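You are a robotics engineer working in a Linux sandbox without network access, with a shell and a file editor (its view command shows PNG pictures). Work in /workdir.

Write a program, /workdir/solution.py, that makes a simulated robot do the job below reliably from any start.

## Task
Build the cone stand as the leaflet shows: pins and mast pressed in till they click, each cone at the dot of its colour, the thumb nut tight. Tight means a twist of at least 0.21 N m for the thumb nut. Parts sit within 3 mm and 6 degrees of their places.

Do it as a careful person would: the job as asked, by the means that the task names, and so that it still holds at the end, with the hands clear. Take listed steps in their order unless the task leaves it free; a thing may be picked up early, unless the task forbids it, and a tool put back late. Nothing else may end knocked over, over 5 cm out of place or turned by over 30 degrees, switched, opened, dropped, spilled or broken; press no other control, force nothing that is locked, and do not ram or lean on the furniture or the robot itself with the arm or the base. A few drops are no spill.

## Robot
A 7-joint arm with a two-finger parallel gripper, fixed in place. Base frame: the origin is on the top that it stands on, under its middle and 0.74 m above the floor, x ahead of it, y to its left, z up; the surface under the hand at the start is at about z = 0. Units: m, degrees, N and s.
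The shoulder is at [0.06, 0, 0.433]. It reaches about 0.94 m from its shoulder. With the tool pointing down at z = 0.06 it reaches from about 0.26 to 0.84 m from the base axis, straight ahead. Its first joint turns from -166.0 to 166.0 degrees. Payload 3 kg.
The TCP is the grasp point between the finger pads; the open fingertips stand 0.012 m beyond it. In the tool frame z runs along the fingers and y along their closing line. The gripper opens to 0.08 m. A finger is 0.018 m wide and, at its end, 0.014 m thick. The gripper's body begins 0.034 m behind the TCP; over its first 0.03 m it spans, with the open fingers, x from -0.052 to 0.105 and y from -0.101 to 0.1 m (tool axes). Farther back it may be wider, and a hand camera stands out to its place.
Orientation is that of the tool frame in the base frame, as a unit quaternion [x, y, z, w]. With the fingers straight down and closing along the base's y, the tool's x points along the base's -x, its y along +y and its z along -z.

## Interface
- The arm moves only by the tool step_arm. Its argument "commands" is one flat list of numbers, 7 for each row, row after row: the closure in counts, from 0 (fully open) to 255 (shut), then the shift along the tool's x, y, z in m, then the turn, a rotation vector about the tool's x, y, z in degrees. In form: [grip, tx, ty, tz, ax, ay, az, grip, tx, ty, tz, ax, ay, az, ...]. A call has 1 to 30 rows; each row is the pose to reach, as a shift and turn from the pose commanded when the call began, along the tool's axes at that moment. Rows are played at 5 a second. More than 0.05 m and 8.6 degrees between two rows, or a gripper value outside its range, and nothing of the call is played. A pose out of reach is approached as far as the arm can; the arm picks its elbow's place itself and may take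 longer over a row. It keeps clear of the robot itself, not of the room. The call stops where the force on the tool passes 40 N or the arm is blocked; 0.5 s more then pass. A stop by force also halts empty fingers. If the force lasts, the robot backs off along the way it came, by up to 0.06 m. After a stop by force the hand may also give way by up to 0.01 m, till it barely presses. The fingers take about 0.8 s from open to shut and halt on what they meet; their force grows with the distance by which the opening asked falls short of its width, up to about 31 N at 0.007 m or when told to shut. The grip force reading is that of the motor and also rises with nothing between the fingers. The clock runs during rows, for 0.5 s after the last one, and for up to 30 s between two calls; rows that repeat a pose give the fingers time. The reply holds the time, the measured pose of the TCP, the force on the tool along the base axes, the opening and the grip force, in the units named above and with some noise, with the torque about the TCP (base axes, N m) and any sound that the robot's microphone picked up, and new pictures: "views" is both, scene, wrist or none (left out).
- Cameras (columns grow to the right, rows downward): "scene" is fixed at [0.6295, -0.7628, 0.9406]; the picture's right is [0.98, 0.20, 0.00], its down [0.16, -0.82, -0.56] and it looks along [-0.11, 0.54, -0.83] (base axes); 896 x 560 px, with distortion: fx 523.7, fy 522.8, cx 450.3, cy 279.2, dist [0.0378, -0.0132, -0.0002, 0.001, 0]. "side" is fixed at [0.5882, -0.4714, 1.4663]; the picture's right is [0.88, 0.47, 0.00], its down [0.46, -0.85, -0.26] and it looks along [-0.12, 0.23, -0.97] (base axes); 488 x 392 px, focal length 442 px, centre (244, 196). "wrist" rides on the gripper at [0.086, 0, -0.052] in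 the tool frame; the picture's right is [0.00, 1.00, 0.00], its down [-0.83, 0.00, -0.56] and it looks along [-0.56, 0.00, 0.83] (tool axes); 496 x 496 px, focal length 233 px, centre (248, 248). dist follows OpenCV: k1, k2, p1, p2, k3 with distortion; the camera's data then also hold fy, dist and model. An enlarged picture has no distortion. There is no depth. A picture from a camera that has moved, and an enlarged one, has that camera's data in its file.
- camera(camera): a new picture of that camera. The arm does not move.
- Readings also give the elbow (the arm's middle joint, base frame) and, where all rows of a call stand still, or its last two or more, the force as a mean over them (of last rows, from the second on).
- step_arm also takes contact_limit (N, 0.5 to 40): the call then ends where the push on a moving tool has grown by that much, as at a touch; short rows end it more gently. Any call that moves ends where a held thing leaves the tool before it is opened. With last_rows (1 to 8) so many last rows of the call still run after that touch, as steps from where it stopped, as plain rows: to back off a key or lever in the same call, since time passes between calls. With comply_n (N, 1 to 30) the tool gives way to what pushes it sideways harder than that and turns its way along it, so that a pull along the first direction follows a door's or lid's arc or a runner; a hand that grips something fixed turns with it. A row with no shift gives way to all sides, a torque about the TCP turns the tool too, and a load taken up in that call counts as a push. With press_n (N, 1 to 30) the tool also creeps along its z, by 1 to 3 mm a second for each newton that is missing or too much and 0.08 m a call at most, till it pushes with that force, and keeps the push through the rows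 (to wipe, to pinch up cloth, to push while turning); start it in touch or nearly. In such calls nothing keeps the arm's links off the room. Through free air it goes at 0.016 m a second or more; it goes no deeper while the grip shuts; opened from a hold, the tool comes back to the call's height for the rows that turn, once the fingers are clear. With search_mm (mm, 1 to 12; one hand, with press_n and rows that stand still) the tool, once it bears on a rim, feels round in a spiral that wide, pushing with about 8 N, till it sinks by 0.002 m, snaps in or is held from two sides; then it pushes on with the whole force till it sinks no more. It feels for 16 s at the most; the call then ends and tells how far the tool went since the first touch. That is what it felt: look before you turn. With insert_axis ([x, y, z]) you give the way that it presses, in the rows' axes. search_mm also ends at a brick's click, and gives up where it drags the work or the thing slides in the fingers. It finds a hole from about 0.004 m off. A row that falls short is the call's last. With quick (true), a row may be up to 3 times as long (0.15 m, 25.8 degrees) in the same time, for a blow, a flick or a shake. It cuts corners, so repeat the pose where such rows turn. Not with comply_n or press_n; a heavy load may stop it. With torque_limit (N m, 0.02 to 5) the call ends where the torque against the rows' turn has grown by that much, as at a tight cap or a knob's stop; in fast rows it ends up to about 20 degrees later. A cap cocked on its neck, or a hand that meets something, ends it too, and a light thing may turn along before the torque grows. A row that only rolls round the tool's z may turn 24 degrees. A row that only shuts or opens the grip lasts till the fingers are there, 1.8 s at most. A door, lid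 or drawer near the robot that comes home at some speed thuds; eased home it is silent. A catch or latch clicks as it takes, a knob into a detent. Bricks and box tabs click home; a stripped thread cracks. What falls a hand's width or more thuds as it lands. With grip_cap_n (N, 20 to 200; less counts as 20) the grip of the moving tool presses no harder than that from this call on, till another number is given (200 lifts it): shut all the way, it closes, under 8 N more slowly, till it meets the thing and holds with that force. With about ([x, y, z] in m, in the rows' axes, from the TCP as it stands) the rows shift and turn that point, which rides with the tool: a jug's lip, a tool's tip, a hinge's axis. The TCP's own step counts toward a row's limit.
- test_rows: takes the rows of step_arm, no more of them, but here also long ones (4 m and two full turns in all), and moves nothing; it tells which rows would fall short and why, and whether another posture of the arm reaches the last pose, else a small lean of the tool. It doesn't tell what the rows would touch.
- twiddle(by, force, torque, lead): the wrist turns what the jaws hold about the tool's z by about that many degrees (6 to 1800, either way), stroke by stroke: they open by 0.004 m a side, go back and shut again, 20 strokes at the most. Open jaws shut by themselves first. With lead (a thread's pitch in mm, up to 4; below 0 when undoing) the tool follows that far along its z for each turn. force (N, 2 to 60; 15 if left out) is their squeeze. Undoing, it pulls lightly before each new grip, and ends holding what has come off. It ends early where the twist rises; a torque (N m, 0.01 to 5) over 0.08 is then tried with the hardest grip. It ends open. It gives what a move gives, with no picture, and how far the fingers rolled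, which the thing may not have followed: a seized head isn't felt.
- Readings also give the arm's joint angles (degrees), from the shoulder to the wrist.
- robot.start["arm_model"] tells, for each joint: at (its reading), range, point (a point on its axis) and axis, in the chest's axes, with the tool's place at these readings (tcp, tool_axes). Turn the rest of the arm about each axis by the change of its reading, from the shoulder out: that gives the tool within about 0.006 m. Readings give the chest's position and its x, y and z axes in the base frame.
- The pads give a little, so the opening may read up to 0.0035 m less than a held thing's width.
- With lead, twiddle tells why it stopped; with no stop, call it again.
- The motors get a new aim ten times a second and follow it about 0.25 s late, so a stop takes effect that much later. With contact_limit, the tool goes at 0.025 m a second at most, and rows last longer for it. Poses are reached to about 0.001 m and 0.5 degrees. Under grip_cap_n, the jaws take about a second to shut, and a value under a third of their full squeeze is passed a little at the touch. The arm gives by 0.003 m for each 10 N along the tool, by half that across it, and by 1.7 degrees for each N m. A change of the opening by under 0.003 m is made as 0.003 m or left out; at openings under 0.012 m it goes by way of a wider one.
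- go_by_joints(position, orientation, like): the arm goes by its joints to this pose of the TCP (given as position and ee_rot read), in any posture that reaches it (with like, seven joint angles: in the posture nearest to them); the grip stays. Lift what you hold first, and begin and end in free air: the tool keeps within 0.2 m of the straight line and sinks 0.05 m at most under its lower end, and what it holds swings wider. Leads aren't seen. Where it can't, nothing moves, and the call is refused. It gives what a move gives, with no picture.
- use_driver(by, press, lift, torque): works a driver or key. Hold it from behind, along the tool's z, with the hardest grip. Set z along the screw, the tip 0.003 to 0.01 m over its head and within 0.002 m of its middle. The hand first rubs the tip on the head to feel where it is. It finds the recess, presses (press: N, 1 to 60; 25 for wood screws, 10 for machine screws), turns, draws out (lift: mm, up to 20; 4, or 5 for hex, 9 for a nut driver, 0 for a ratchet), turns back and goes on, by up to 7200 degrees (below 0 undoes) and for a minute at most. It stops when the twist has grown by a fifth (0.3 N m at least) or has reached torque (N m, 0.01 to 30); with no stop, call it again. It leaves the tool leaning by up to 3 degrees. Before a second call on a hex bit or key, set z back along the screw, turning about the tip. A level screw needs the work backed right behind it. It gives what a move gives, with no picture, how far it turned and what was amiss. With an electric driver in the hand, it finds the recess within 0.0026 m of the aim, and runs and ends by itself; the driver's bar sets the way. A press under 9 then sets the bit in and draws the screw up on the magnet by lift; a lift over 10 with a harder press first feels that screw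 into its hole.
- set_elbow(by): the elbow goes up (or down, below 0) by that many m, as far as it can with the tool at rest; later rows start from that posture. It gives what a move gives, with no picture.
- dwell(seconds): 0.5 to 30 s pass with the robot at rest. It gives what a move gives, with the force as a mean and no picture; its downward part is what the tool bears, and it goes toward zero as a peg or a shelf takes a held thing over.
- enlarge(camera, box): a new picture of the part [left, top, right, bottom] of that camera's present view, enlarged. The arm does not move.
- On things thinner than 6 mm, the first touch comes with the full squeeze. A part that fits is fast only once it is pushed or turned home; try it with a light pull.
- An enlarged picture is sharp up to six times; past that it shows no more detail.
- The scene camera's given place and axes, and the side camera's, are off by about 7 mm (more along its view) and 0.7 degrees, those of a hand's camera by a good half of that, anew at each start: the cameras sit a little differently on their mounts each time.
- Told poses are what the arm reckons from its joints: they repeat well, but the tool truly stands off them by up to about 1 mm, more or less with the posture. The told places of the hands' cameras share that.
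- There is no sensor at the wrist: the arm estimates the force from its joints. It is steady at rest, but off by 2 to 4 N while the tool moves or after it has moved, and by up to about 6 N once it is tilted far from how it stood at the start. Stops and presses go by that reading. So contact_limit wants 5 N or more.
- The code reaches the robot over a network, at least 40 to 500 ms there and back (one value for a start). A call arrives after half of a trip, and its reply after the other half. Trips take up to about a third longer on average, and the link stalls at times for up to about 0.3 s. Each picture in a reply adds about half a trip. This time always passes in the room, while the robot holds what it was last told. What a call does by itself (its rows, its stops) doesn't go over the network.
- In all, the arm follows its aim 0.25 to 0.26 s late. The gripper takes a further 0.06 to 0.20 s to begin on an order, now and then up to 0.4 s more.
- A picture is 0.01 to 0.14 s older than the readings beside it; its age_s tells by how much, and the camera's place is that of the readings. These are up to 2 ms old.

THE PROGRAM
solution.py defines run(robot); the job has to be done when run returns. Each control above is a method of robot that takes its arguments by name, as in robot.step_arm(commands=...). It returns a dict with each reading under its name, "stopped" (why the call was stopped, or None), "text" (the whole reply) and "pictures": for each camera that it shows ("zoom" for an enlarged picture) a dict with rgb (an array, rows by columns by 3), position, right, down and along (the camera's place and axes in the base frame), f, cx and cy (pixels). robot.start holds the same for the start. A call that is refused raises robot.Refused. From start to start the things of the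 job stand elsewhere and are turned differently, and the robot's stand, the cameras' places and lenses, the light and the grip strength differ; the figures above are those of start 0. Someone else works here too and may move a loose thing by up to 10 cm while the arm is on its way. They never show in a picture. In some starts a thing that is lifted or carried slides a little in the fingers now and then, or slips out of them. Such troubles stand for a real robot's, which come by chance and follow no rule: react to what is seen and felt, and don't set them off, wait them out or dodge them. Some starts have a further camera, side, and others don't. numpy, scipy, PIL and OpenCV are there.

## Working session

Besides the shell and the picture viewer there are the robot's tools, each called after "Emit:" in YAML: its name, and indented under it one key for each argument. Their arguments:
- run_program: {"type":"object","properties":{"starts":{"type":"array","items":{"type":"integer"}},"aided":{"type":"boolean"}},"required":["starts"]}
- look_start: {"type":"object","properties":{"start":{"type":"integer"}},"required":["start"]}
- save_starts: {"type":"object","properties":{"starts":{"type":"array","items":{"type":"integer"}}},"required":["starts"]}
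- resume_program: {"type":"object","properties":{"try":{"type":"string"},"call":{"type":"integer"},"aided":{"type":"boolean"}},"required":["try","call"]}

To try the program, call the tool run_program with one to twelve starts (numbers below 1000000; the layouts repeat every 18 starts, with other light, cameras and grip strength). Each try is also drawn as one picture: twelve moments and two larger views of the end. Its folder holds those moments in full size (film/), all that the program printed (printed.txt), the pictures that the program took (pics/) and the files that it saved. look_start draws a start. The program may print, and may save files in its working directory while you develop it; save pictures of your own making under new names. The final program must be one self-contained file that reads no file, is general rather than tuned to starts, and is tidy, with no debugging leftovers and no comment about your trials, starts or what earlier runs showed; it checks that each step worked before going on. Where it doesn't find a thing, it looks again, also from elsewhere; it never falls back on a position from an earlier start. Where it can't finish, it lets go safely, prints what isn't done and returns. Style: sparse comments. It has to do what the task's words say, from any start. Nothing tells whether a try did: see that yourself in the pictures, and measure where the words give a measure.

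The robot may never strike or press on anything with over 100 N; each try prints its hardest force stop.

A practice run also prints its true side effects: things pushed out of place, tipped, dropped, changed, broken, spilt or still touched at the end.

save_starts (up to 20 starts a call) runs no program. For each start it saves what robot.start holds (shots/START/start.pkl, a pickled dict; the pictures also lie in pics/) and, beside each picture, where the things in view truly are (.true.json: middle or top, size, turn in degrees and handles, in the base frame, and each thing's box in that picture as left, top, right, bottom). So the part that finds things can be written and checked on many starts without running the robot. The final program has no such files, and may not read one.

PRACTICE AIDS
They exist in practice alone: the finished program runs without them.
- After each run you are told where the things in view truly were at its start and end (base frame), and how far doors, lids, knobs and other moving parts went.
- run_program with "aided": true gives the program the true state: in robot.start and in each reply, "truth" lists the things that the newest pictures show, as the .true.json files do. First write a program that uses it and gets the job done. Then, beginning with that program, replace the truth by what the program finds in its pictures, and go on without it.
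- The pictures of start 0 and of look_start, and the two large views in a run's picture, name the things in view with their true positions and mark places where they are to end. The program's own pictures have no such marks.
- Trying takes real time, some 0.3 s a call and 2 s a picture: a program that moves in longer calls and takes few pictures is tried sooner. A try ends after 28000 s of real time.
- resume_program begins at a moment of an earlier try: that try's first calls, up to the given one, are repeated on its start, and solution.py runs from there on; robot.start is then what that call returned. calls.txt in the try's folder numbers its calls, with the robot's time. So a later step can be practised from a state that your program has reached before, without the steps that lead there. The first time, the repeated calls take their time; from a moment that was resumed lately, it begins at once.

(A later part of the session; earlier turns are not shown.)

View /workdir/v/a.png

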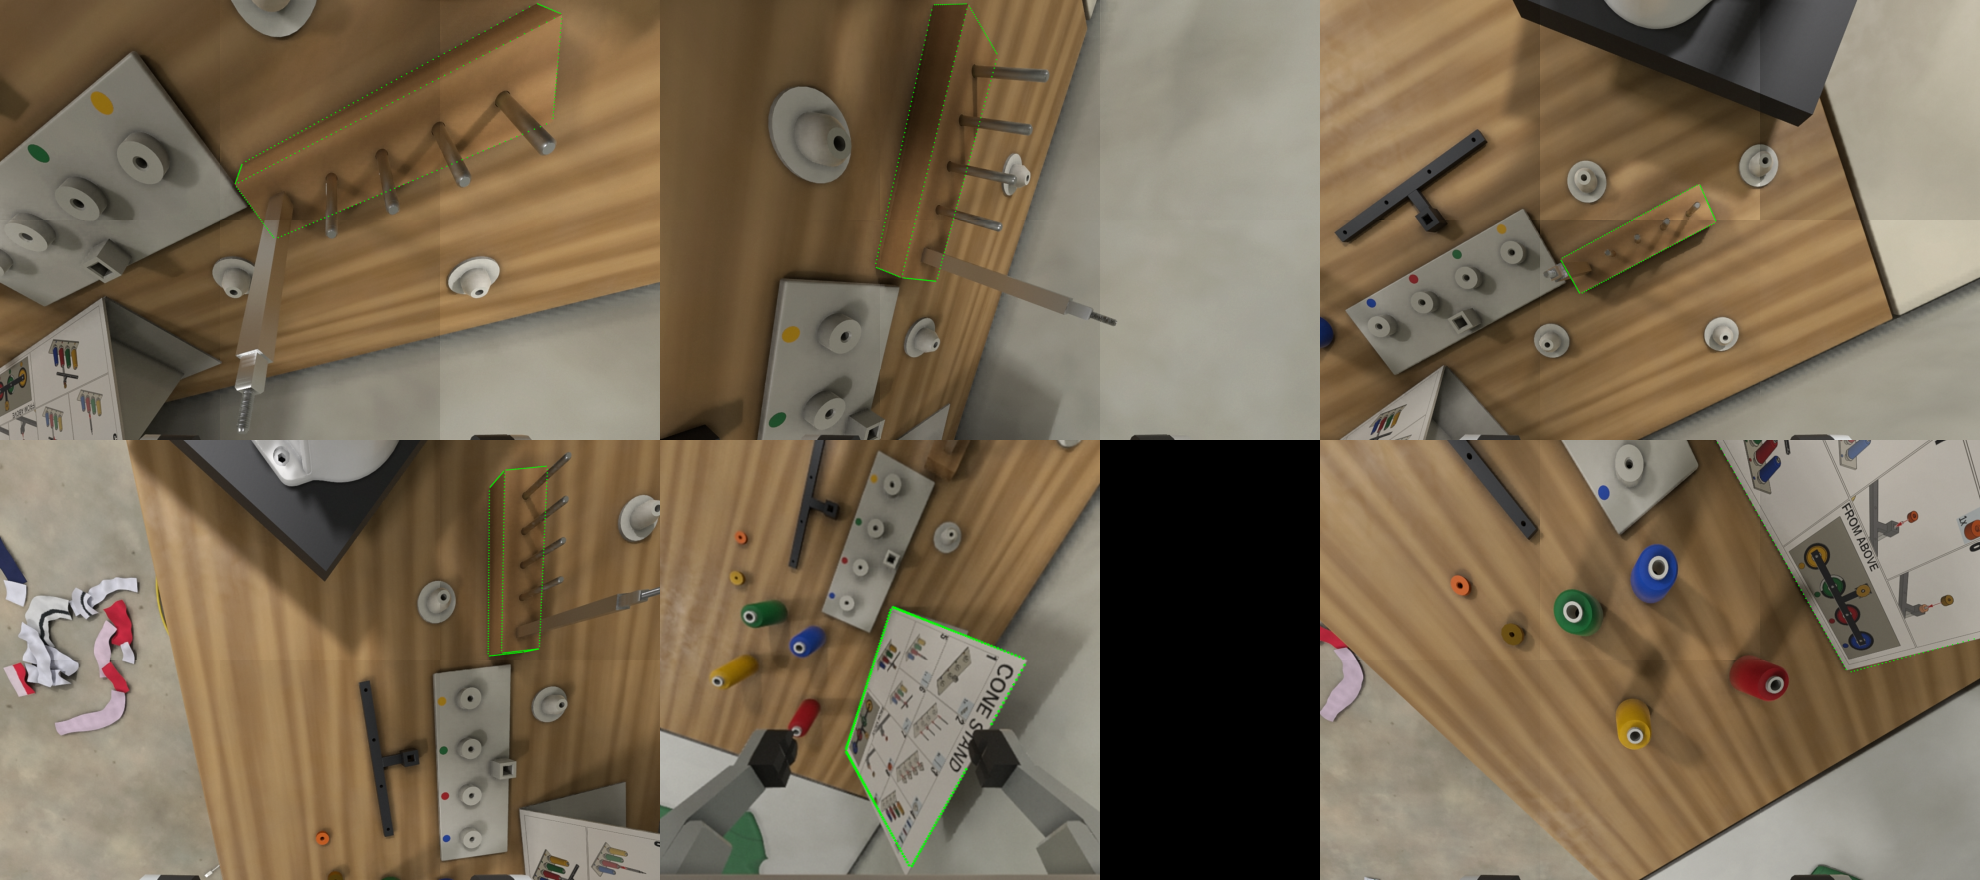

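Emit:
run_program:
  starts: [1,2,3,4,5,6,7,8,9,10,12,15]
  aided: true

```text
start 1: the program ran to its end; ended at 24 s after 42 calls; force stops 0; side effects: none; picture: runs/007_start1/film.png
truly, at the start (base frame, m): cone stand base middle [0.509, 0.335, 0.019], turned 13.0 degrees; cone seat middle [0.197, 0.172, 0.014], turned 19.0 degrees; yellow overlock cone middle [0.801, 0.227, 0.055], turned 2.0 degrees; cone seat middle [0.318, 0.598, 0.014], turned 153.0 degrees; green overlock cone middle [0.677, 0.144, 0.055], turned 71.0 degrees; cone seat middle [-0.01, 0.38, 0.014], turned -42.0 degrees; red overlock cone middle [0.816, 0.346, 0.055], turned 142.0 degrees; cone seat middle [0.258, 0.277, 0.014], turned -49.0 degrees; blue overlock cone middle [0.729, 0.365, 0.055], turned -169.0 degrees; thread guide middle [0.425, 0.125, 0.01], turned -29.0 degrees; thick washer middle [0.757, 0.167, 0.004], turned 44.0 degrees; spool pin middle [0.129, 0.391, 0.055], turned -2.0 degrees; spool pin middle [0.169, 0.39, 0.055], turned -2.0 degrees; spool pin middle [0.209, 0.389, 0.055], turned -2.0 degrees; spool pin middle [0.249, 0.387, 0.055], turned -2.0 degrees; square mast middle [0.294, 0.386, 0.115], turned -2.0 degrees
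truly, at the end (base frame, m): cone stand base middle [0.509, 0.335, 0.019], turned 13.0 degrees; cone seat middle [0.197, 0.172, 0.014], turned 19.0 degrees; yellow overlock cone middle [0.801, 0.227, 0.055], turned 2.0 degrees; cone seat middle [0.318, 0.598, 0.014], turned 153.0 degrees; green overlock cone middle [0.677, 0.144, 0.055], turned 71.0 degrees; cone seat middle [-0.01, 0.38, 0.014], turned -42.0 degrees; red overlock cone middle [0.816, 0.346, 0.055], turned 142.0 degrees; cone seat middle [0.258, 0.277, 0.014], turned -49.0 degrees; blue overlock cone middle [0.729, 0.365, 0.055], turned -169.0 degrees; thread guide middle [0.425, 0.125, 0.01], turned -29.0 degrees; thick washer middle [0.757, 0.167, 0.004], turned 44.0 degrees; spool pin middle [0.129, 0.391, 0.055], turned -2.0 degrees; spool pin middle [0.169, 0.39, 0.055], turned -2.0 degrees; spool pin middle [0.209, 0.389, 0.055], turned -2.0 degrees; spool pin middle [0.249, 0.387, 0.055], turned -2.0 degrees; square mast middle [0.294, 0.386, 0.115], turned -2.0 degrees

start 2: the program ran to its end; ended at 32 s after 42 calls; force stops 0; side effects: none; picture: runs/007_start2/film.png
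truly, at the start (base frame, m): cone stand base middle [0.491, 0.487, 0.019], turned 83.0 degrees; cone seat middle [0.35, 0.214, 0.014], turned -67.0 degrees; yellow overlock cone middle [0.744, 0.039, 0.055], turned 41.0 degrees; cone seat middle [0.343, 0.072, 0.014], turned 179.0 degrees; green overlock cone middle [0.654, 0.308, 0.055], turned -57.0 degrees; cone seat middle [0.207, 0.069, 0.014], turned 107.0 degrees; red overlock cone middle [0.829, 0.244, 0.055], turned -68.0 degrees; cone seat middle [0.149, 0.36, 0.014], turned -4.0 degrees; blue overlock cone middle [0.792, 0.336, 0.055], turned -9.0 degrees; thread guide middle [0.535, 0.148, 0.01], turned 101.0 degrees; thick washer middle [0.365, 0.148, 0.004], turned -81.0 degrees; spool pin middle [0.159, 0.53, 0.055], turned -23.0 degrees; spool pin middle [0.196, 0.514, 0.055], turned -23.0 degrees; spool pin middle [0.233, 0.498, 0.055], turned -23.0 degrees; spool pin middle [0.269, 0.483, 0.055], turned -23.0 degrees; square mast middle [0.311, 0.465, 0.115], turned -23.0 degrees
truly, at the end (base frame, m): cone stand base middle [0.491, 0.487, 0.019], turned 83.0 degrees; cone seat middle [0.35, 0.214, 0.014], turned -67.0 degrees; yellow overlock cone middle [0.744, 0.039, 0.055], turned 41.0 degrees; cone seat middle [0.343, 0.072, 0.014], turned 179.0 degrees; green overlock cone middle [0.654, 0.308, 0.055], turned -57.0 degrees; cone seat middle [0.207, 0.069, 0.014], turned 107.0 degrees; red overlock cone middle [0.829, 0.244, 0.055], turned -68.0 degrees; cone seat middle [0.149, 0.36, 0.014], turned -4.0 degrees; blue overlock cone middle [0.792, 0.336, 0.055], turned -9.0 degrees; thread guide middle [0.535, 0.148, 0.01], turned 101.0 degrees; thick washer middle [0.365, 0.148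, 0.004], turned -81.0 degrees; spool pin middle [0.159, 0.53, 0.055], turned -23.0 degrees; spool pin middle [0.196, 0.514, 0.055], turned -23.0 degrees; spool pin middle [0.233, 0.498, 0.055], turned -23.0 degrees; spool pin middle [0.269, 0.483, 0.055], turned -23.0 degrees; square mast middle [0.311, 0.465, 0.115], turned -23.0 degrees

start 3: the program ran to its end; ended at 27 s after 42 calls; force stops 0; side effects: none; picture: runs/007_start3/film.png
truly, at the start (base frame, m): cone stand base middle [0.24, -0.492, 0.019], turned -87.0 degrees; cone seat middle [0.217, 0.07, 0.014], turned -81.0 degrees; yellow overlock cone middle [0.059, -0.825, 0.055], turned 56.0 degrees; cone seat middle [0.01, -0.166, 0.014], turned -62.0 degrees; green overlock cone middle [-0.023, -0.557, 0.055], turned 166.0 degrees; cone seat middle [0.363, -0.275, 0.014], turned 176.0 degrees; red overlock cone middle [0.188, -0.849, 0.055], turned 105.0 degrees; cone seat middle [0.102, -0.242, 0.014], turned -177.0 degrees; blue overlock cone middle [0.124, -0.722, 0.055], turned -76.0 degrees; thread guide middle [0.016, -0.362, 0.01], turned 19.0 degrees; thick washer middle [0.252, -0.741, 0.004], turned -16.0 degrees; spool pin middle [0.2, -0.062, 0.055], turned -71.0 degrees; spool pin middle [0.212, -0.1, 0.055], turned -71.0 degrees; spool pin middle [0.225, -0.138, 0.055], turned -71.0 degrees; spool pin middle [0.238, -0.176, 0.055], turned -71.0 degrees; square mast middle [0.252, -0.219, 0.115], turned -71.0 degrees
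truly, at the end (base frame, m): cone stand base middle [0.24, -0.492, 0.019], turned -87.0 degrees; cone seat middle [0.217, 0.07, 0.014], turned -81.0 degrees; yellow overlock cone middle [0.059, -0.825, 0.055], turned 56.0 degrees; cone seat middle [0.01, -0.166, 0.014], turned -62.0 degrees; green overlock cone middle [-0.023, -0.557, 0.055], turned 166.0 degrees; cone seat middle [0.363, -0.275, 0.014], turned 176.0 degrees; red overlock cone middle [0.188, -0.849, 0.055], turned 105.0 degrees; cone seat middle [0.102, -0.242, 0.014], turned -177.0 degrees; blue overlock cone middle [0.124, -0.722, 0.055], turned -76.0 degrees; thread guide middle [0.016, -0.362, 0.01], turned 19.0 degrees; thick washer middle [0.252, -0.741, 0.004], turned -16.0 degrees; spool pin middle [0.2, -0.062, 0.055], turned -71.0 degrees; spool pin middle [0.212, -0.1, 0.055], turned -71.0 degrees; spool pin middle [0.225, -0.138, 0.055], turned -71.0 degrees; spool pin middle [0.238, -0.176, 0.055], turned -71.0 degrees; square mast middle [0.252, -0.219, 0.115], turned -71.0 degrees

start 4: the program ran to its end; ended at 23 s after 42 calls; force stops 0; side effects: none; picture: runs/007_start4/film.png
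truly, at the start (base frame, m): cone stand base middle [0.479, 0.24, 0.019], turned -9.0 degrees; cone seat middle [0.222, 0.202, 0.014], turned -81.0 degrees; yellow overlock cone middle [0.83, 0.156, 0.055], turned 59.0 degrees; cone seat middle [0.418, -0.063, 0.014], turned 127.0 degrees; green overlock cone middle [0.727, -0.014, 0.055], turned 69.0 degrees; cone seat middle [0.225, 0.38, 0.014], turned 38.0 degrees; red overlock cone middle [0.84, 0.289, 0.055], turned -22.0 degrees; cone seat middle [0.19, 0.493, 0.014], turned 1.0 degrees; blue overlock cone middle [0.709, 0.255, 0.055], turned -141.0 degrees; thread guide middle [0.404, 0.097, 0.01], turned 3.0 degrees; thick washer middle [0.572, 0.052, 0.004], turned 127.0 degrees; spool pin middle [0.06, 0.285, 0.055], turned 0.0 degrees; spool pin middle [0.1, 0.285, 0.055], turned 0.0 degrees; spool pin middle [0.14, 0.285, 0.055], turned 0.0 degrees; spool pin middle [0.18, 0.285, 0.055], turned 0.0 degrees; square mast middle [0.225, 0.285, 0.115], turned 0.0 degrees
truly, at the end (base frame, m): cone stand base middle [0.479, 0.24, 0.019], turned -9.0 degrees; cone seat middle [0.222, 0.202, 0.014], turned -81.0 degrees; yellow overlock cone middle [0.83, 0.156, 0.055], turned 59.0 degrees; cone seat middle [0.418, -0.063, 0.014], turned 127.0 degrees; green overlock cone middle [0.727, -0.014, 0.055], turned 69.0 degrees; cone seat middle [0.225, 0.38, 0.014], turned 38.0 degrees; red overlock cone middle [0.84, 0.289, 0.055], turned -22.0 degrees; cone seat middle [0.19, 0.493, 0.014], turned 1.0 degrees; blue overlock cone middle [0.709, 0.255, 0.055], turned -141.0 degrees; thread guide middle [0.404, 0.097, 0.01], turned 3.0 degrees; thick washer middle [0.572, 0.052, 0.004], turned 127.0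 degrees; spool pin middle [0.06, 0.285, 0.055], turned 0.0 degrees; spool pin middle [0.1, 0.285, 0.055], turned 0.0 degrees; spool pin middle [0.14, 0.285, 0.055], turned 0.0 degrees; spool pin middle [0.18, 0.285, 0.055], turned 0.0 degrees; square mast middle [0.225, 0.285, 0.115], turned 0.0 degrees

start 5: the program ran to its end; ended at 25 s after 42 calls; force stops 0; side effects: none; picture: runs/007_start5/film.png
truly, at the start (base frame, m): cone stand base middle [0.543, -0.157, 0.019], turned -44.0 degrees; cone seat middle [0.272, 0.009, 0.014], turned -68.0 degrees; yellow overlock cone middle [0.638, -0.504, 0.055], turned -171.0 degrees; cone seat middle [0.204, -0.145, 0.014], turned -59.0 degrees; green overlock cone middle [0.707, -0.41, 0.055], turned -110.0 degrees; cone seat middle [0.601, 0.02, 0.014], turned 117.0 degrees; red overlock cone middle [0.726, -0.563, 0.055], turned 70.0 degrees; cone seat middle [0.347, -0.05, 0.014], turned 151.0 degrees; blue overlock cone middle [0.736, -0.297, 0.055], turned -142.0 degrees; thread guide middle [0.336, -0.308, 0.01], turned 74.0 degrees; thick washer middle [0.803, -0.373, 0.004], turned -114.0 degrees; spool pin middle [0.293, 0.174, 0.055], turned -27.0 degrees; spool pin middle [0.329, 0.156, 0.055], turned -27.0 degrees; spool pin middle [0.364, 0.138, 0.055], turned -27.0 degrees; spool pin middle [0.4, 0.119, 0.055], turned -27.0 degrees; square mast middle [0.44, 0.099, 0.115], turned -27.0 degrees
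truly, at the end (base frame, m): cone stand base middle [0.543, -0.157, 0.019], turned -44.0 degrees; cone seat middle [0.272, 0.009, 0.014], turned -68.0 degrees; yellow overlock cone middle [0.638, -0.504, 0.055], turned -171.0 degrees; cone seat middle [0.204, -0.145, 0.014], turned -59.0 degrees; green overlock cone middle [0.707, -0.41, 0.055], turned -110.0 degrees; cone seat middle [0.601, 0.02, 0.014], turned 117.0 degrees; red overlock cone middle [0.726, -0.563, 0.055], turned 70.0 degrees; cone seat middle [0.347, -0.05, 0.014], turned 151.0 degrees; blue overlock cone middle [0.736, -0.297, 0.055], turned -142.0 degrees; thread guide middle [0.336, -0.308, 0.01], turned 74.0 degrees; thick washer middle [0.803, -0.373, 0.004], turned -114.0 degrees; spool pin middle [0.293, 0.174, 0.055], turned -27.0 degrees; spool pin middle [0.329, 0.156, 0.055], turned -27.0 degrees; spool pin middle [0.364, 0.138, 0.055], turned -27.0 degrees; spool pin middle [0.4, 0.119, 0.055], turned -27.0 degrees; square mast middle [0.44, 0.099, 0.115], turned -27.0 degrees

start 6: the program ran to its end; ended at 28 s after 42 calls; force stops 0; side effects: none; picture: runs/007_start6/film.png
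truly, at the start (base frame, m): cone stand base middle [0.628, 0.005, 0.019], turned -160.0 degrees; cone seat middle [0.262, -0.062, 0.014], turned 145.0 degrees; yellow overlock cone middle [0.738, -0.488, 0.055], turned 65.0 degrees; cone seat middle [0.529, 0.176, 0.014], turned -44.0 degrees; green overlock cone middle [0.535, -0.457, 0.055], turned -155.0 degrees; cone seat middle [0.374, 0.344, 0.014], turned -92.0 degrees; red overlock cone middle [0.805, -0.437, 0.055], turned -62.0 degrees; cone seat middle [0.449, 0.207, 0.014], turned -53.0 degrees; blue overlock cone middle [0.795, -0.32, 0.055], turned 113.0 degrees; thread guide middle [0.449, -0.271, 0.01], turned 44.0 degrees; thick washer middle [0.39, -0.149, 0.004], turned 132.0 degrees; spool pin middle [0.244, 0.145, 0.055], turned -22.0 degrees; spool pin middle [0.281, 0.13, 0.055], turned -22.0 degrees; spool pin middle [0.318, 0.115, 0.055], turned -22.0 degrees; spool pin middle [0.355, 0.1, 0.055], turned -22.0 degrees; square mast middle [0.397, 0.083, 0.115], turned -22.0 degrees
truly, at the end (base frame, m): cone stand base middle [0.628, 0.005, 0.019], turned -160.0 degrees; cone seat middle [0.262, -0.062, 0.014], turned 145.0 degrees; yellow overlock cone middle [0.738, -0.488, 0.055], turned 65.0 degrees; cone seat middle [0.529, 0.176, 0.014], turned -44.0 degrees; green overlock cone middle [0.535, -0.457, 0.055], turned -155.0 degrees; cone seat middle [0.374, 0.344, 0.014], turned -92.0 degrees; red overlock cone middle [0.805, -0.437, 0.055], turned -62.0 degrees; cone seat middle [0.449, 0.207, 0.014], turned -53.0 degrees; blue overlock cone middle [0.795, -0.32, 0.055], turned 113.0 degrees; thread guide middle [0.449, -0.271, 0.01], turned 44.0 degrees; thick washer middle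 [0.39, -0.149, 0.004], turned 132.0 degrees; spool pin middle [0.244, 0.145, 0.055], turned -22.0 degrees; spool pin middle [0.281, 0.13, 0.055], turned -22.0 degrees; spool pin middle [0.318, 0.115, 0.055], turned -22.0 degrees; spool pin middle [0.355, 0.1, 0.055], turned -22.0 degrees; square mast middle [0.397, 0.083, 0.115], turned -22.0 degrees

start 7: the program ran to its end; ended at 29 s after 42 calls; force stops 0; side effects: none; picture: runs/007_start7/film.png
truly, at the start (base frame, m): cone stand base middle [0.569, -0.127, 0.019], turned -44.0 degrees; cone seat middle [0.217, 0.042, 0.014], turned -9.0 degrees; yellow overlock cone middle [0.626, -0.51, 0.055], turned -22.0 degrees; cone seat middle [0.234, -0.22, 0.014], turned -115.0 degrees; green overlock cone middle [0.708, -0.436, 0.055], turned -173.0 degrees; cone seat middle [0.292, -0.051, 0.014], turned -146.0 degrees; red overlock cone middle [0.843, -0.36, 0.055], turned -173.0 degrees; cone seat middle [0.321, -0.16, 0.014], turned -94.0 degrees; blue overlock cone middle [0.615, -0.35, 0.055], turned -64.0 degrees; thread guide middle [0.366, -0.318, 0.01], turned -111.0 degrees; thick washer middle [0.482, -0.427, 0.004], turned -51.0 degrees; spool pin middle [0.334, 0.218, 0.055], turned -69.0 degrees; spool pin middle [0.348, 0.181, 0.055], turned -69.0 degrees; spool pin middle [0.362, 0.143, 0.055], turned -69.0 degrees; spool pin middle [0.376, 0.106, 0.055], turned -69.0 degrees; square mast middle [0.392, 0.064, 0.115], turned -69.0 degrees
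truly, at the end (base frame, m): cone stand base middle [0.569, -0.127, 0.019], turned -44.0 degrees; cone seat middle [0.217, 0.042, 0.014], turned -9.0 degrees; yellow overlock cone middle [0.626, -0.51, 0.055], turned -22.0 degrees; cone seat middle [0.234, -0.22, 0.014], turned -115.0 degrees; green overlock cone middle [0.708, -0.436, 0.055], turned -173.0 degrees; cone seat middle [0.292, -0.051, 0.014], turned -146.0 degrees; red overlock cone middle [0.843, -0.36, 0.055], turned -173.0 degrees; cone seat middle [0.321, -0.16, 0.014], turned -94.0 degrees; blue overlock cone middle [0.615, -0.35, 0.055], turned -64.0 degrees; thread guide middle [0.366, -0.318, 0.01], turned -111.0 degrees; thick washer middle [0.482, -0.427, 0.004], turned -51.0 degrees; spool pin middle [0.334, 0.218, 0.055], turned -69.0 degrees; spool pin middle [0.348, 0.181, 0.055], turned -69.0 degrees; spool pin middle [0.362, 0.143, 0.055], turned -69.0 degrees; spool pin middle [0.376, 0.106, 0.055], turned -69.0 degrees; square mast middle [0.392, 0.064, 0.115], turned -69.0 degrees

start 8: the program ran to its end; ended at 22 s after 42 calls; force stops 0; side effects: none; picture: runs/007_start8/film.png
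truly, at the start (base frame, m): cone stand base middle [0.496, 0.365, 0.019], turned -91.0 degrees; cone seat middle [0.259, 0.051, 0.014], turned -125.0 degrees; yellow overlock cone middle [0.902, 0.203, 0.055], turned 55.0 degrees; cone seat middle [0.343, 0.256, 0.014], turned 129.0 degrees; green overlock cone middle [0.701, 0.018, 0.055], turned 32.0 degrees; cone seat middle [0.432, 0.046, 0.014], turned 126.0 degrees; red overlock cone middle [0.736, 0.196, 0.055], turned -42.0 degrees; cone seat middle [0.221, 0.225, 0.014], turned 61.0 degrees; blue overlock cone middle [0.626, 0.301, 0.055], turned 42.0 degrees; thread guide middle [0.48, 0.146, 0.01], turned 0.0 degrees; thick washer middle [0.523, 0.02, 0.004], turned -11.0 degrees; spool pin middle [0.165, 0.459, 0.055], turned -9.0 degrees; spool pin middle [0.205, 0.453, 0.055], turned -9.0 degrees; spool pin middle [0.244, 0.447, 0.055], turned -9.0 degrees; spool pin middle [0.284, 0.441, 0.055], turned -9.0 degrees; square mast middle [0.328, 0.434, 0.115], turned -9.0 degrees
truly, at the end (base frame, m): cone stand base middle [0.496, 0.365, 0.019], turned -91.0 degrees; cone seat middle [0.259, 0.051, 0.014], turned -125.0 degrees; yellow overlock cone middle [0.902, 0.203, 0.055], turned 55.0 degrees; cone seat middle [0.343, 0.256, 0.014], turned 129.0 degrees; green overlock cone middle [0.701, 0.018, 0.055], turned 32.0 degrees; cone seat middle [0.432, 0.046, 0.014], turned 126.0 degrees; red overlock cone middle [0.736, 0.196, 0.055], turned -42.0 degrees; cone seat middle [0.221, 0.225, 0.014], turned 61.0 degrees; blue overlock cone middle [0.626, 0.301, 0.055], turned 42.0 degrees; thread guide middle [0.48, 0.146, 0.01], turned 0.0 degrees; thick washer middle [0.523, 0.02, 0.004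], turned -11.0 degrees; spool pin middle [0.165, 0.459, 0.055], turned -9.0 degrees; spool pin middle [0.205, 0.453, 0.055], turned -9.0 degrees; spool pin middle [0.244, 0.447, 0.055], turned -9.0 degrees; spool pin middle [0.284, 0.441, 0.055], turned -9.0 degrees; square mast middle [0.328, 0.434, 0.115], turned -9.0 degrees

start 9: the program ran to its end; ended at 22 s after 42 calls; force stops 0; side effects: none; picture: runs/007_start9/film.png
truly, at the start (base frame, m): cone stand base middle [0.524, -0.171, 0.019], turned 135.0 degrees; cone seat middle [0.301, -0.291, 0.014], turned -150.0 degrees; yellow overlock cone middle [0.651, -0.534, 0.055], turned 27.0 degrees; cone seat middle [0.156, -0.31, 0.014], turned 35.0 degrees; green overlock cone middle [0.617, -0.395, 0.055], turned 36.0 degrees; cone seat middle [0.241, 0.057, 0.014], turned -49.0 degrees; red overlock cone middle [0.765, -0.413, 0.055], turned 97.0 degrees; cone seat middle [0.237, -0.083, 0.014], turned -159.0 degrees; blue overlock cone middle [0.69, -0.32, 0.055], turned 175.0 degrees; thread guide middle [0.372, -0.236, 0.01], turned -45.0 degrees; thick washer middle [0.588, -0.007, 0.004], turned 84.0 degrees; spool pin middle [0.238, 0.21, 0.055], turned -46.0 degrees; spool pin middle [0.266, 0.181, 0.055], turned -46.0 degrees; spool pin middle [0.294, 0.152, 0.055], turned -46.0 degrees; spool pin middle [0.321, 0.124, 0.055], turned -46.0 degrees; square mast middle [0.353, 0.091, 0.115], turned -46.0 degrees
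truly, at the end (base frame, m): cone stand base middle [0.524, -0.171, 0.019], turned 135.0 degrees; cone seat middle [0.301, -0.291, 0.014], turned -150.0 degrees; yellow overlock cone middle [0.651, -0.534, 0.055], turned 27.0 degrees; cone seat middle [0.156, -0.31, 0.014], turned 35.0 degrees; green overlock cone middle [0.617, -0.395, 0.055], turned 36.0 degrees; cone seat middle [0.241, 0.057, 0.014], turned -49.0 degrees; red overlock cone middle [0.765, -0.413, 0.055], turned 97.0 degrees; cone seat middle [0.237, -0.083, 0.014], turned -159.0 degrees; blue overlock cone middle [0.69, -0.32, 0.055], turned 175.0 degrees; thread guide middle [0.372, -0.236, 0.01], turned -45.0 degrees; thick washer middle [0.588, -0.007, 0.004], turned 84.0 degrees; spool pin middle [0.238, 0.21, 0.055], turned -46.0 degrees; spool pin middle [0.266, 0.181, 0.055], turned -46.0 degrees; spool pin middle [0.294, 0.152, 0.055], turned -46.0 degrees; spool pin middle [0.321, 0.124, 0.055], turned -46.0 degrees; square mast middle [0.353, 0.091, 0.115], turned -46.0 degrees

start 10: the program ran to its end; ended at 41 s after 42 calls; force stops 0; side effects: none; picture: runs/007_start10/film.png
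truly, at the start (base frame, m): cone stand base middle [0.443, 0.45, 0.019], turned -89.0 degrees; cone seat middle [0.19, 0.193, 0.014], turned 35.0 degrees; yellow overlock cone middle [0.862, 0.261, 0.055], turned 121.0 degrees; cone seat middle [0.295, 0.037, 0.014], turned -165.0 degrees; green overlock cone middle [0.617, 0.327, 0.055], turned -85.0 degrees; cone seat middle [0.29, 0.4, 0.014], turned -128.0 degrees; red overlock cone middle [0.818, 0.362, 0.055], turned -71.0 degrees; cone seat middle [0.398, 0.077, 0.014], turned -77.0 degrees; blue overlock cone middle [0.725, 0.344, 0.055], turned 55.0 degrees; thread guide middle [0.603, 0.069, 0.01], turned -158.0 degrees; thick washer middle [0.384, 0.239, 0.004], turned -176.0 degrees; spool pin middle [0.033, 0.326, 0.055], turned 25.0 degrees; spool pin middle [0.07, 0.343, 0.055], turned 25.0 degrees; spool pin middle [0.106, 0.36, 0.055], turned 25.0 degrees; spool pin middle [0.142, 0.377, 0.055], turned 25.0 degrees; square mast middle [0.183, 0.396, 0.115], turned 25.0 degrees
truly, at the end (base frame, m): cone stand base middle [0.443, 0.45, 0.019], turned -89.0 degrees; cone seat middle [0.19, 0.193, 0.014], turned 35.0 degrees; yellow overlock cone middle [0.862, 0.261, 0.055], turned 121.0 degrees; cone seat middle [0.295, 0.037, 0.014], turned -165.0 degrees; green overlock cone middle [0.617, 0.327, 0.055], turned -85.0 degrees; cone seat middle [0.29, 0.4, 0.014], turned -128.0 degrees; red overlock cone middle [0.818, 0.362, 0.055], turned -71.0 degrees; cone seat middle [0.398, 0.077, 0.014], turned -77.0 degrees; blue overlock cone middle [0.725, 0.344, 0.055], turned 55.0 degrees; thread guide middle [0.603, 0.069, 0.01], turned -158.0 degrees; thick washer middle [0.384, 0.239,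 0.004], turned -176.0 degrees; spool pin middle [0.033, 0.326, 0.055], turned 25.0 degrees; spool pin middle [0.07, 0.343, 0.055], turned 25.0 degrees; spool pin middle [0.106, 0.36, 0.055], turned 25.0 degrees; spool pin middle [0.142, 0.377, 0.055], turned 25.0 degrees; square mast middle [0.183, 0.396, 0.115], turned 25.0 degrees

start 12: the program ran to its end; ended at 20 s after 42 calls; force stops 0; side effects: none; picture: runs/007_start12/film.png
truly, at the start (base frame, m): cone stand base middle [0.353, -0.29, 0.019], turned -49.0 degrees; cone seat middle [0.115, -0.253, 0.014], turned 51.0 degrees; yellow overlock cone middle [0.472, -0.732, 0.055], turned 31.0 degrees; cone seat middle [0.034, -0.215, 0.014], turned -164.0 degrees; green overlock cone middle [0.223, -0.659, 0.055], turned -5.0 degrees; cone seat middle [-0.057, -0.326, 0.014], turned -164.0 degrees; red overlock cone middle [0.669, -0.585, 0.055], turned 23.0 degrees; cone seat middle [0.18, -0.127, 0.014], turned 157.0 degrees; blue overlock cone middle [0.468, -0.494, 0.055], turned 178.0 degrees; thread guide middle [0.256, -0.377, 0.01], turned -43.0 degrees; thick washer middle [0.115, -0.457, 0.004], turned -151.0 degrees; spool pin middle [0.233, 0.125, 0.055], turned -79.0 degrees; spool pin middle [0.241, 0.086, 0.055], turned -79.0 degrees; spool pin middle [0.248, 0.047, 0.055], turned -79.0 degrees; spool pin middle [0.256, 0.008, 0.055], turned -79.0 degrees; square mast middle [0.265, -0.037, 0.115], turned -79.0 degrees
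truly, at the end (base frame, m): cone stand base middle [0.353, -0.29, 0.019], turned -49.0 degrees; cone seat middle [0.115, -0.253, 0.014], turned 51.0 degrees; yellow overlock cone middle [0.472, -0.732, 0.055], turned 31.0 degrees; cone seat middle [0.034, -0.215, 0.014], turned -164.0 degrees; green overlock cone middle [0.223, -0.659, 0.055], turned -5.0 degrees; cone seat middle [-0.057, -0.326, 0.014], turned -164.0 degrees; red overlock cone middle [0.669, -0.585, 0.055], turned 23.0 degrees; cone seat middle [0.18, -0.127, 0.014], turned 157.0 degrees; blue overlock cone middle [0.468, -0.494, 0.055], turned 178.0 degrees; thread guide middle [0.256, -0.377, 0.01], turned -43.0 degrees; thick washer middle [0.115, -0.457, 0.004], turned -151.0 degrees; spool pin middle [0.233, 0.125, 0.055], turned -79.0 degrees; spool pin middle [0.241, 0.086, 0.055], turned -79.0 degrees; spool pin middle [0.248, 0.047, 0.055], turned -79.0 degrees; spool pin middle [0.256, 0.008, 0.055], turned -79.0 degrees; square mast middle [0.265, -0.037, 0.115], turned -79.0 degrees

start 15: the program ran to its end; ended at 19 s after 42 calls; force stops 0; side effects: none; picture: runs/007_start15/film.png
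truly, at the start (base frame, m): cone stand base middle [0.468, 0.322, 0.019], turned 2.0 degrees; cone seat middle [0.033, 0.536, 0.014], turned -56.0 degrees; yellow overlock cone middle [0.83, 0.093, 0.055], turned -32.0 degrees; cone seat middle [0.213, 0.097, 0.014], turned 38.0 degrees; green overlock cone middle [0.788, 0.234, 0.055], turned 119.0 degrees; cone seat middle [0.218, 0.188, 0.014], turned -157.0 degrees; red overlock cone middle [0.896, 0.26, 0.055], turned -148.0 degrees; cone seat middle [0.433, 0.47, 0.014], turned -74.0 degrees; blue overlock cone middle [0.701, 0.262, 0.055], turned -76.0 degrees; thread guide middle [0.417, 0.095, 0.01], turned -74.0 degrees; thick washer middle [0.266, 0.285, 0.004], turned 65.0 degrees; spool pin middle [0.094, 0.383, 0.055], turned 11.0 degrees; spool pin middle [0.134, 0.39, 0.055], turned 11.0 degrees; spool pin middle [0.173, 0.398, 0.055], turned 11.0 degrees; spool pin middle [0.212, 0.406, 0.055], turned 11.0 degrees; square mast middle [0.256, 0.415, 0.115], turned 11.0 degrees
truly, at the end (base frame, m): cone stand base middle [0.468, 0.322, 0.019], turned 2.0 degrees; cone seat middle [0.033, 0.536, 0.014], turned -56.0 degrees; yellow overlock cone middle [0.83, 0.093, 0.055], turned -32.0 degrees; cone seat middle [0.213, 0.097, 0.014], turned 38.0 degrees; green overlock cone middle [0.788, 0.234, 0.055], turned 119.0 degrees; cone seat middle [0.218, 0.188, 0.014], turned -157.0 degrees; red overlock cone middle [0.896, 0.26, 0.055], turned -148.0 degrees; cone seat middle [0.433, 0.47, 0.014], turned -74.0 degrees; blue overlock cone middle [0.701, 0.262, 0.055], turned -76.0 degrees; thread guide middle [0.417, 0.095, 0.01], turned -74.0 degrees; thick washer middle [0.266, 0.285, 0.004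], turned 65.0 degrees; spool pin middle [0.094, 0.383, 0.055], turned 11.0 degrees; spool pin middle [0.134, 0.39, 0.055], turned 11.0 degrees; spool pin middle [0.173, 0.398, 0.055], turned 11.0 degrees; spool pin middle [0.212, 0.406, 0.055], turned 11.0 degrees; square mast middle [0.256, 0.415, 0.115], turned 11.0 degrees
```

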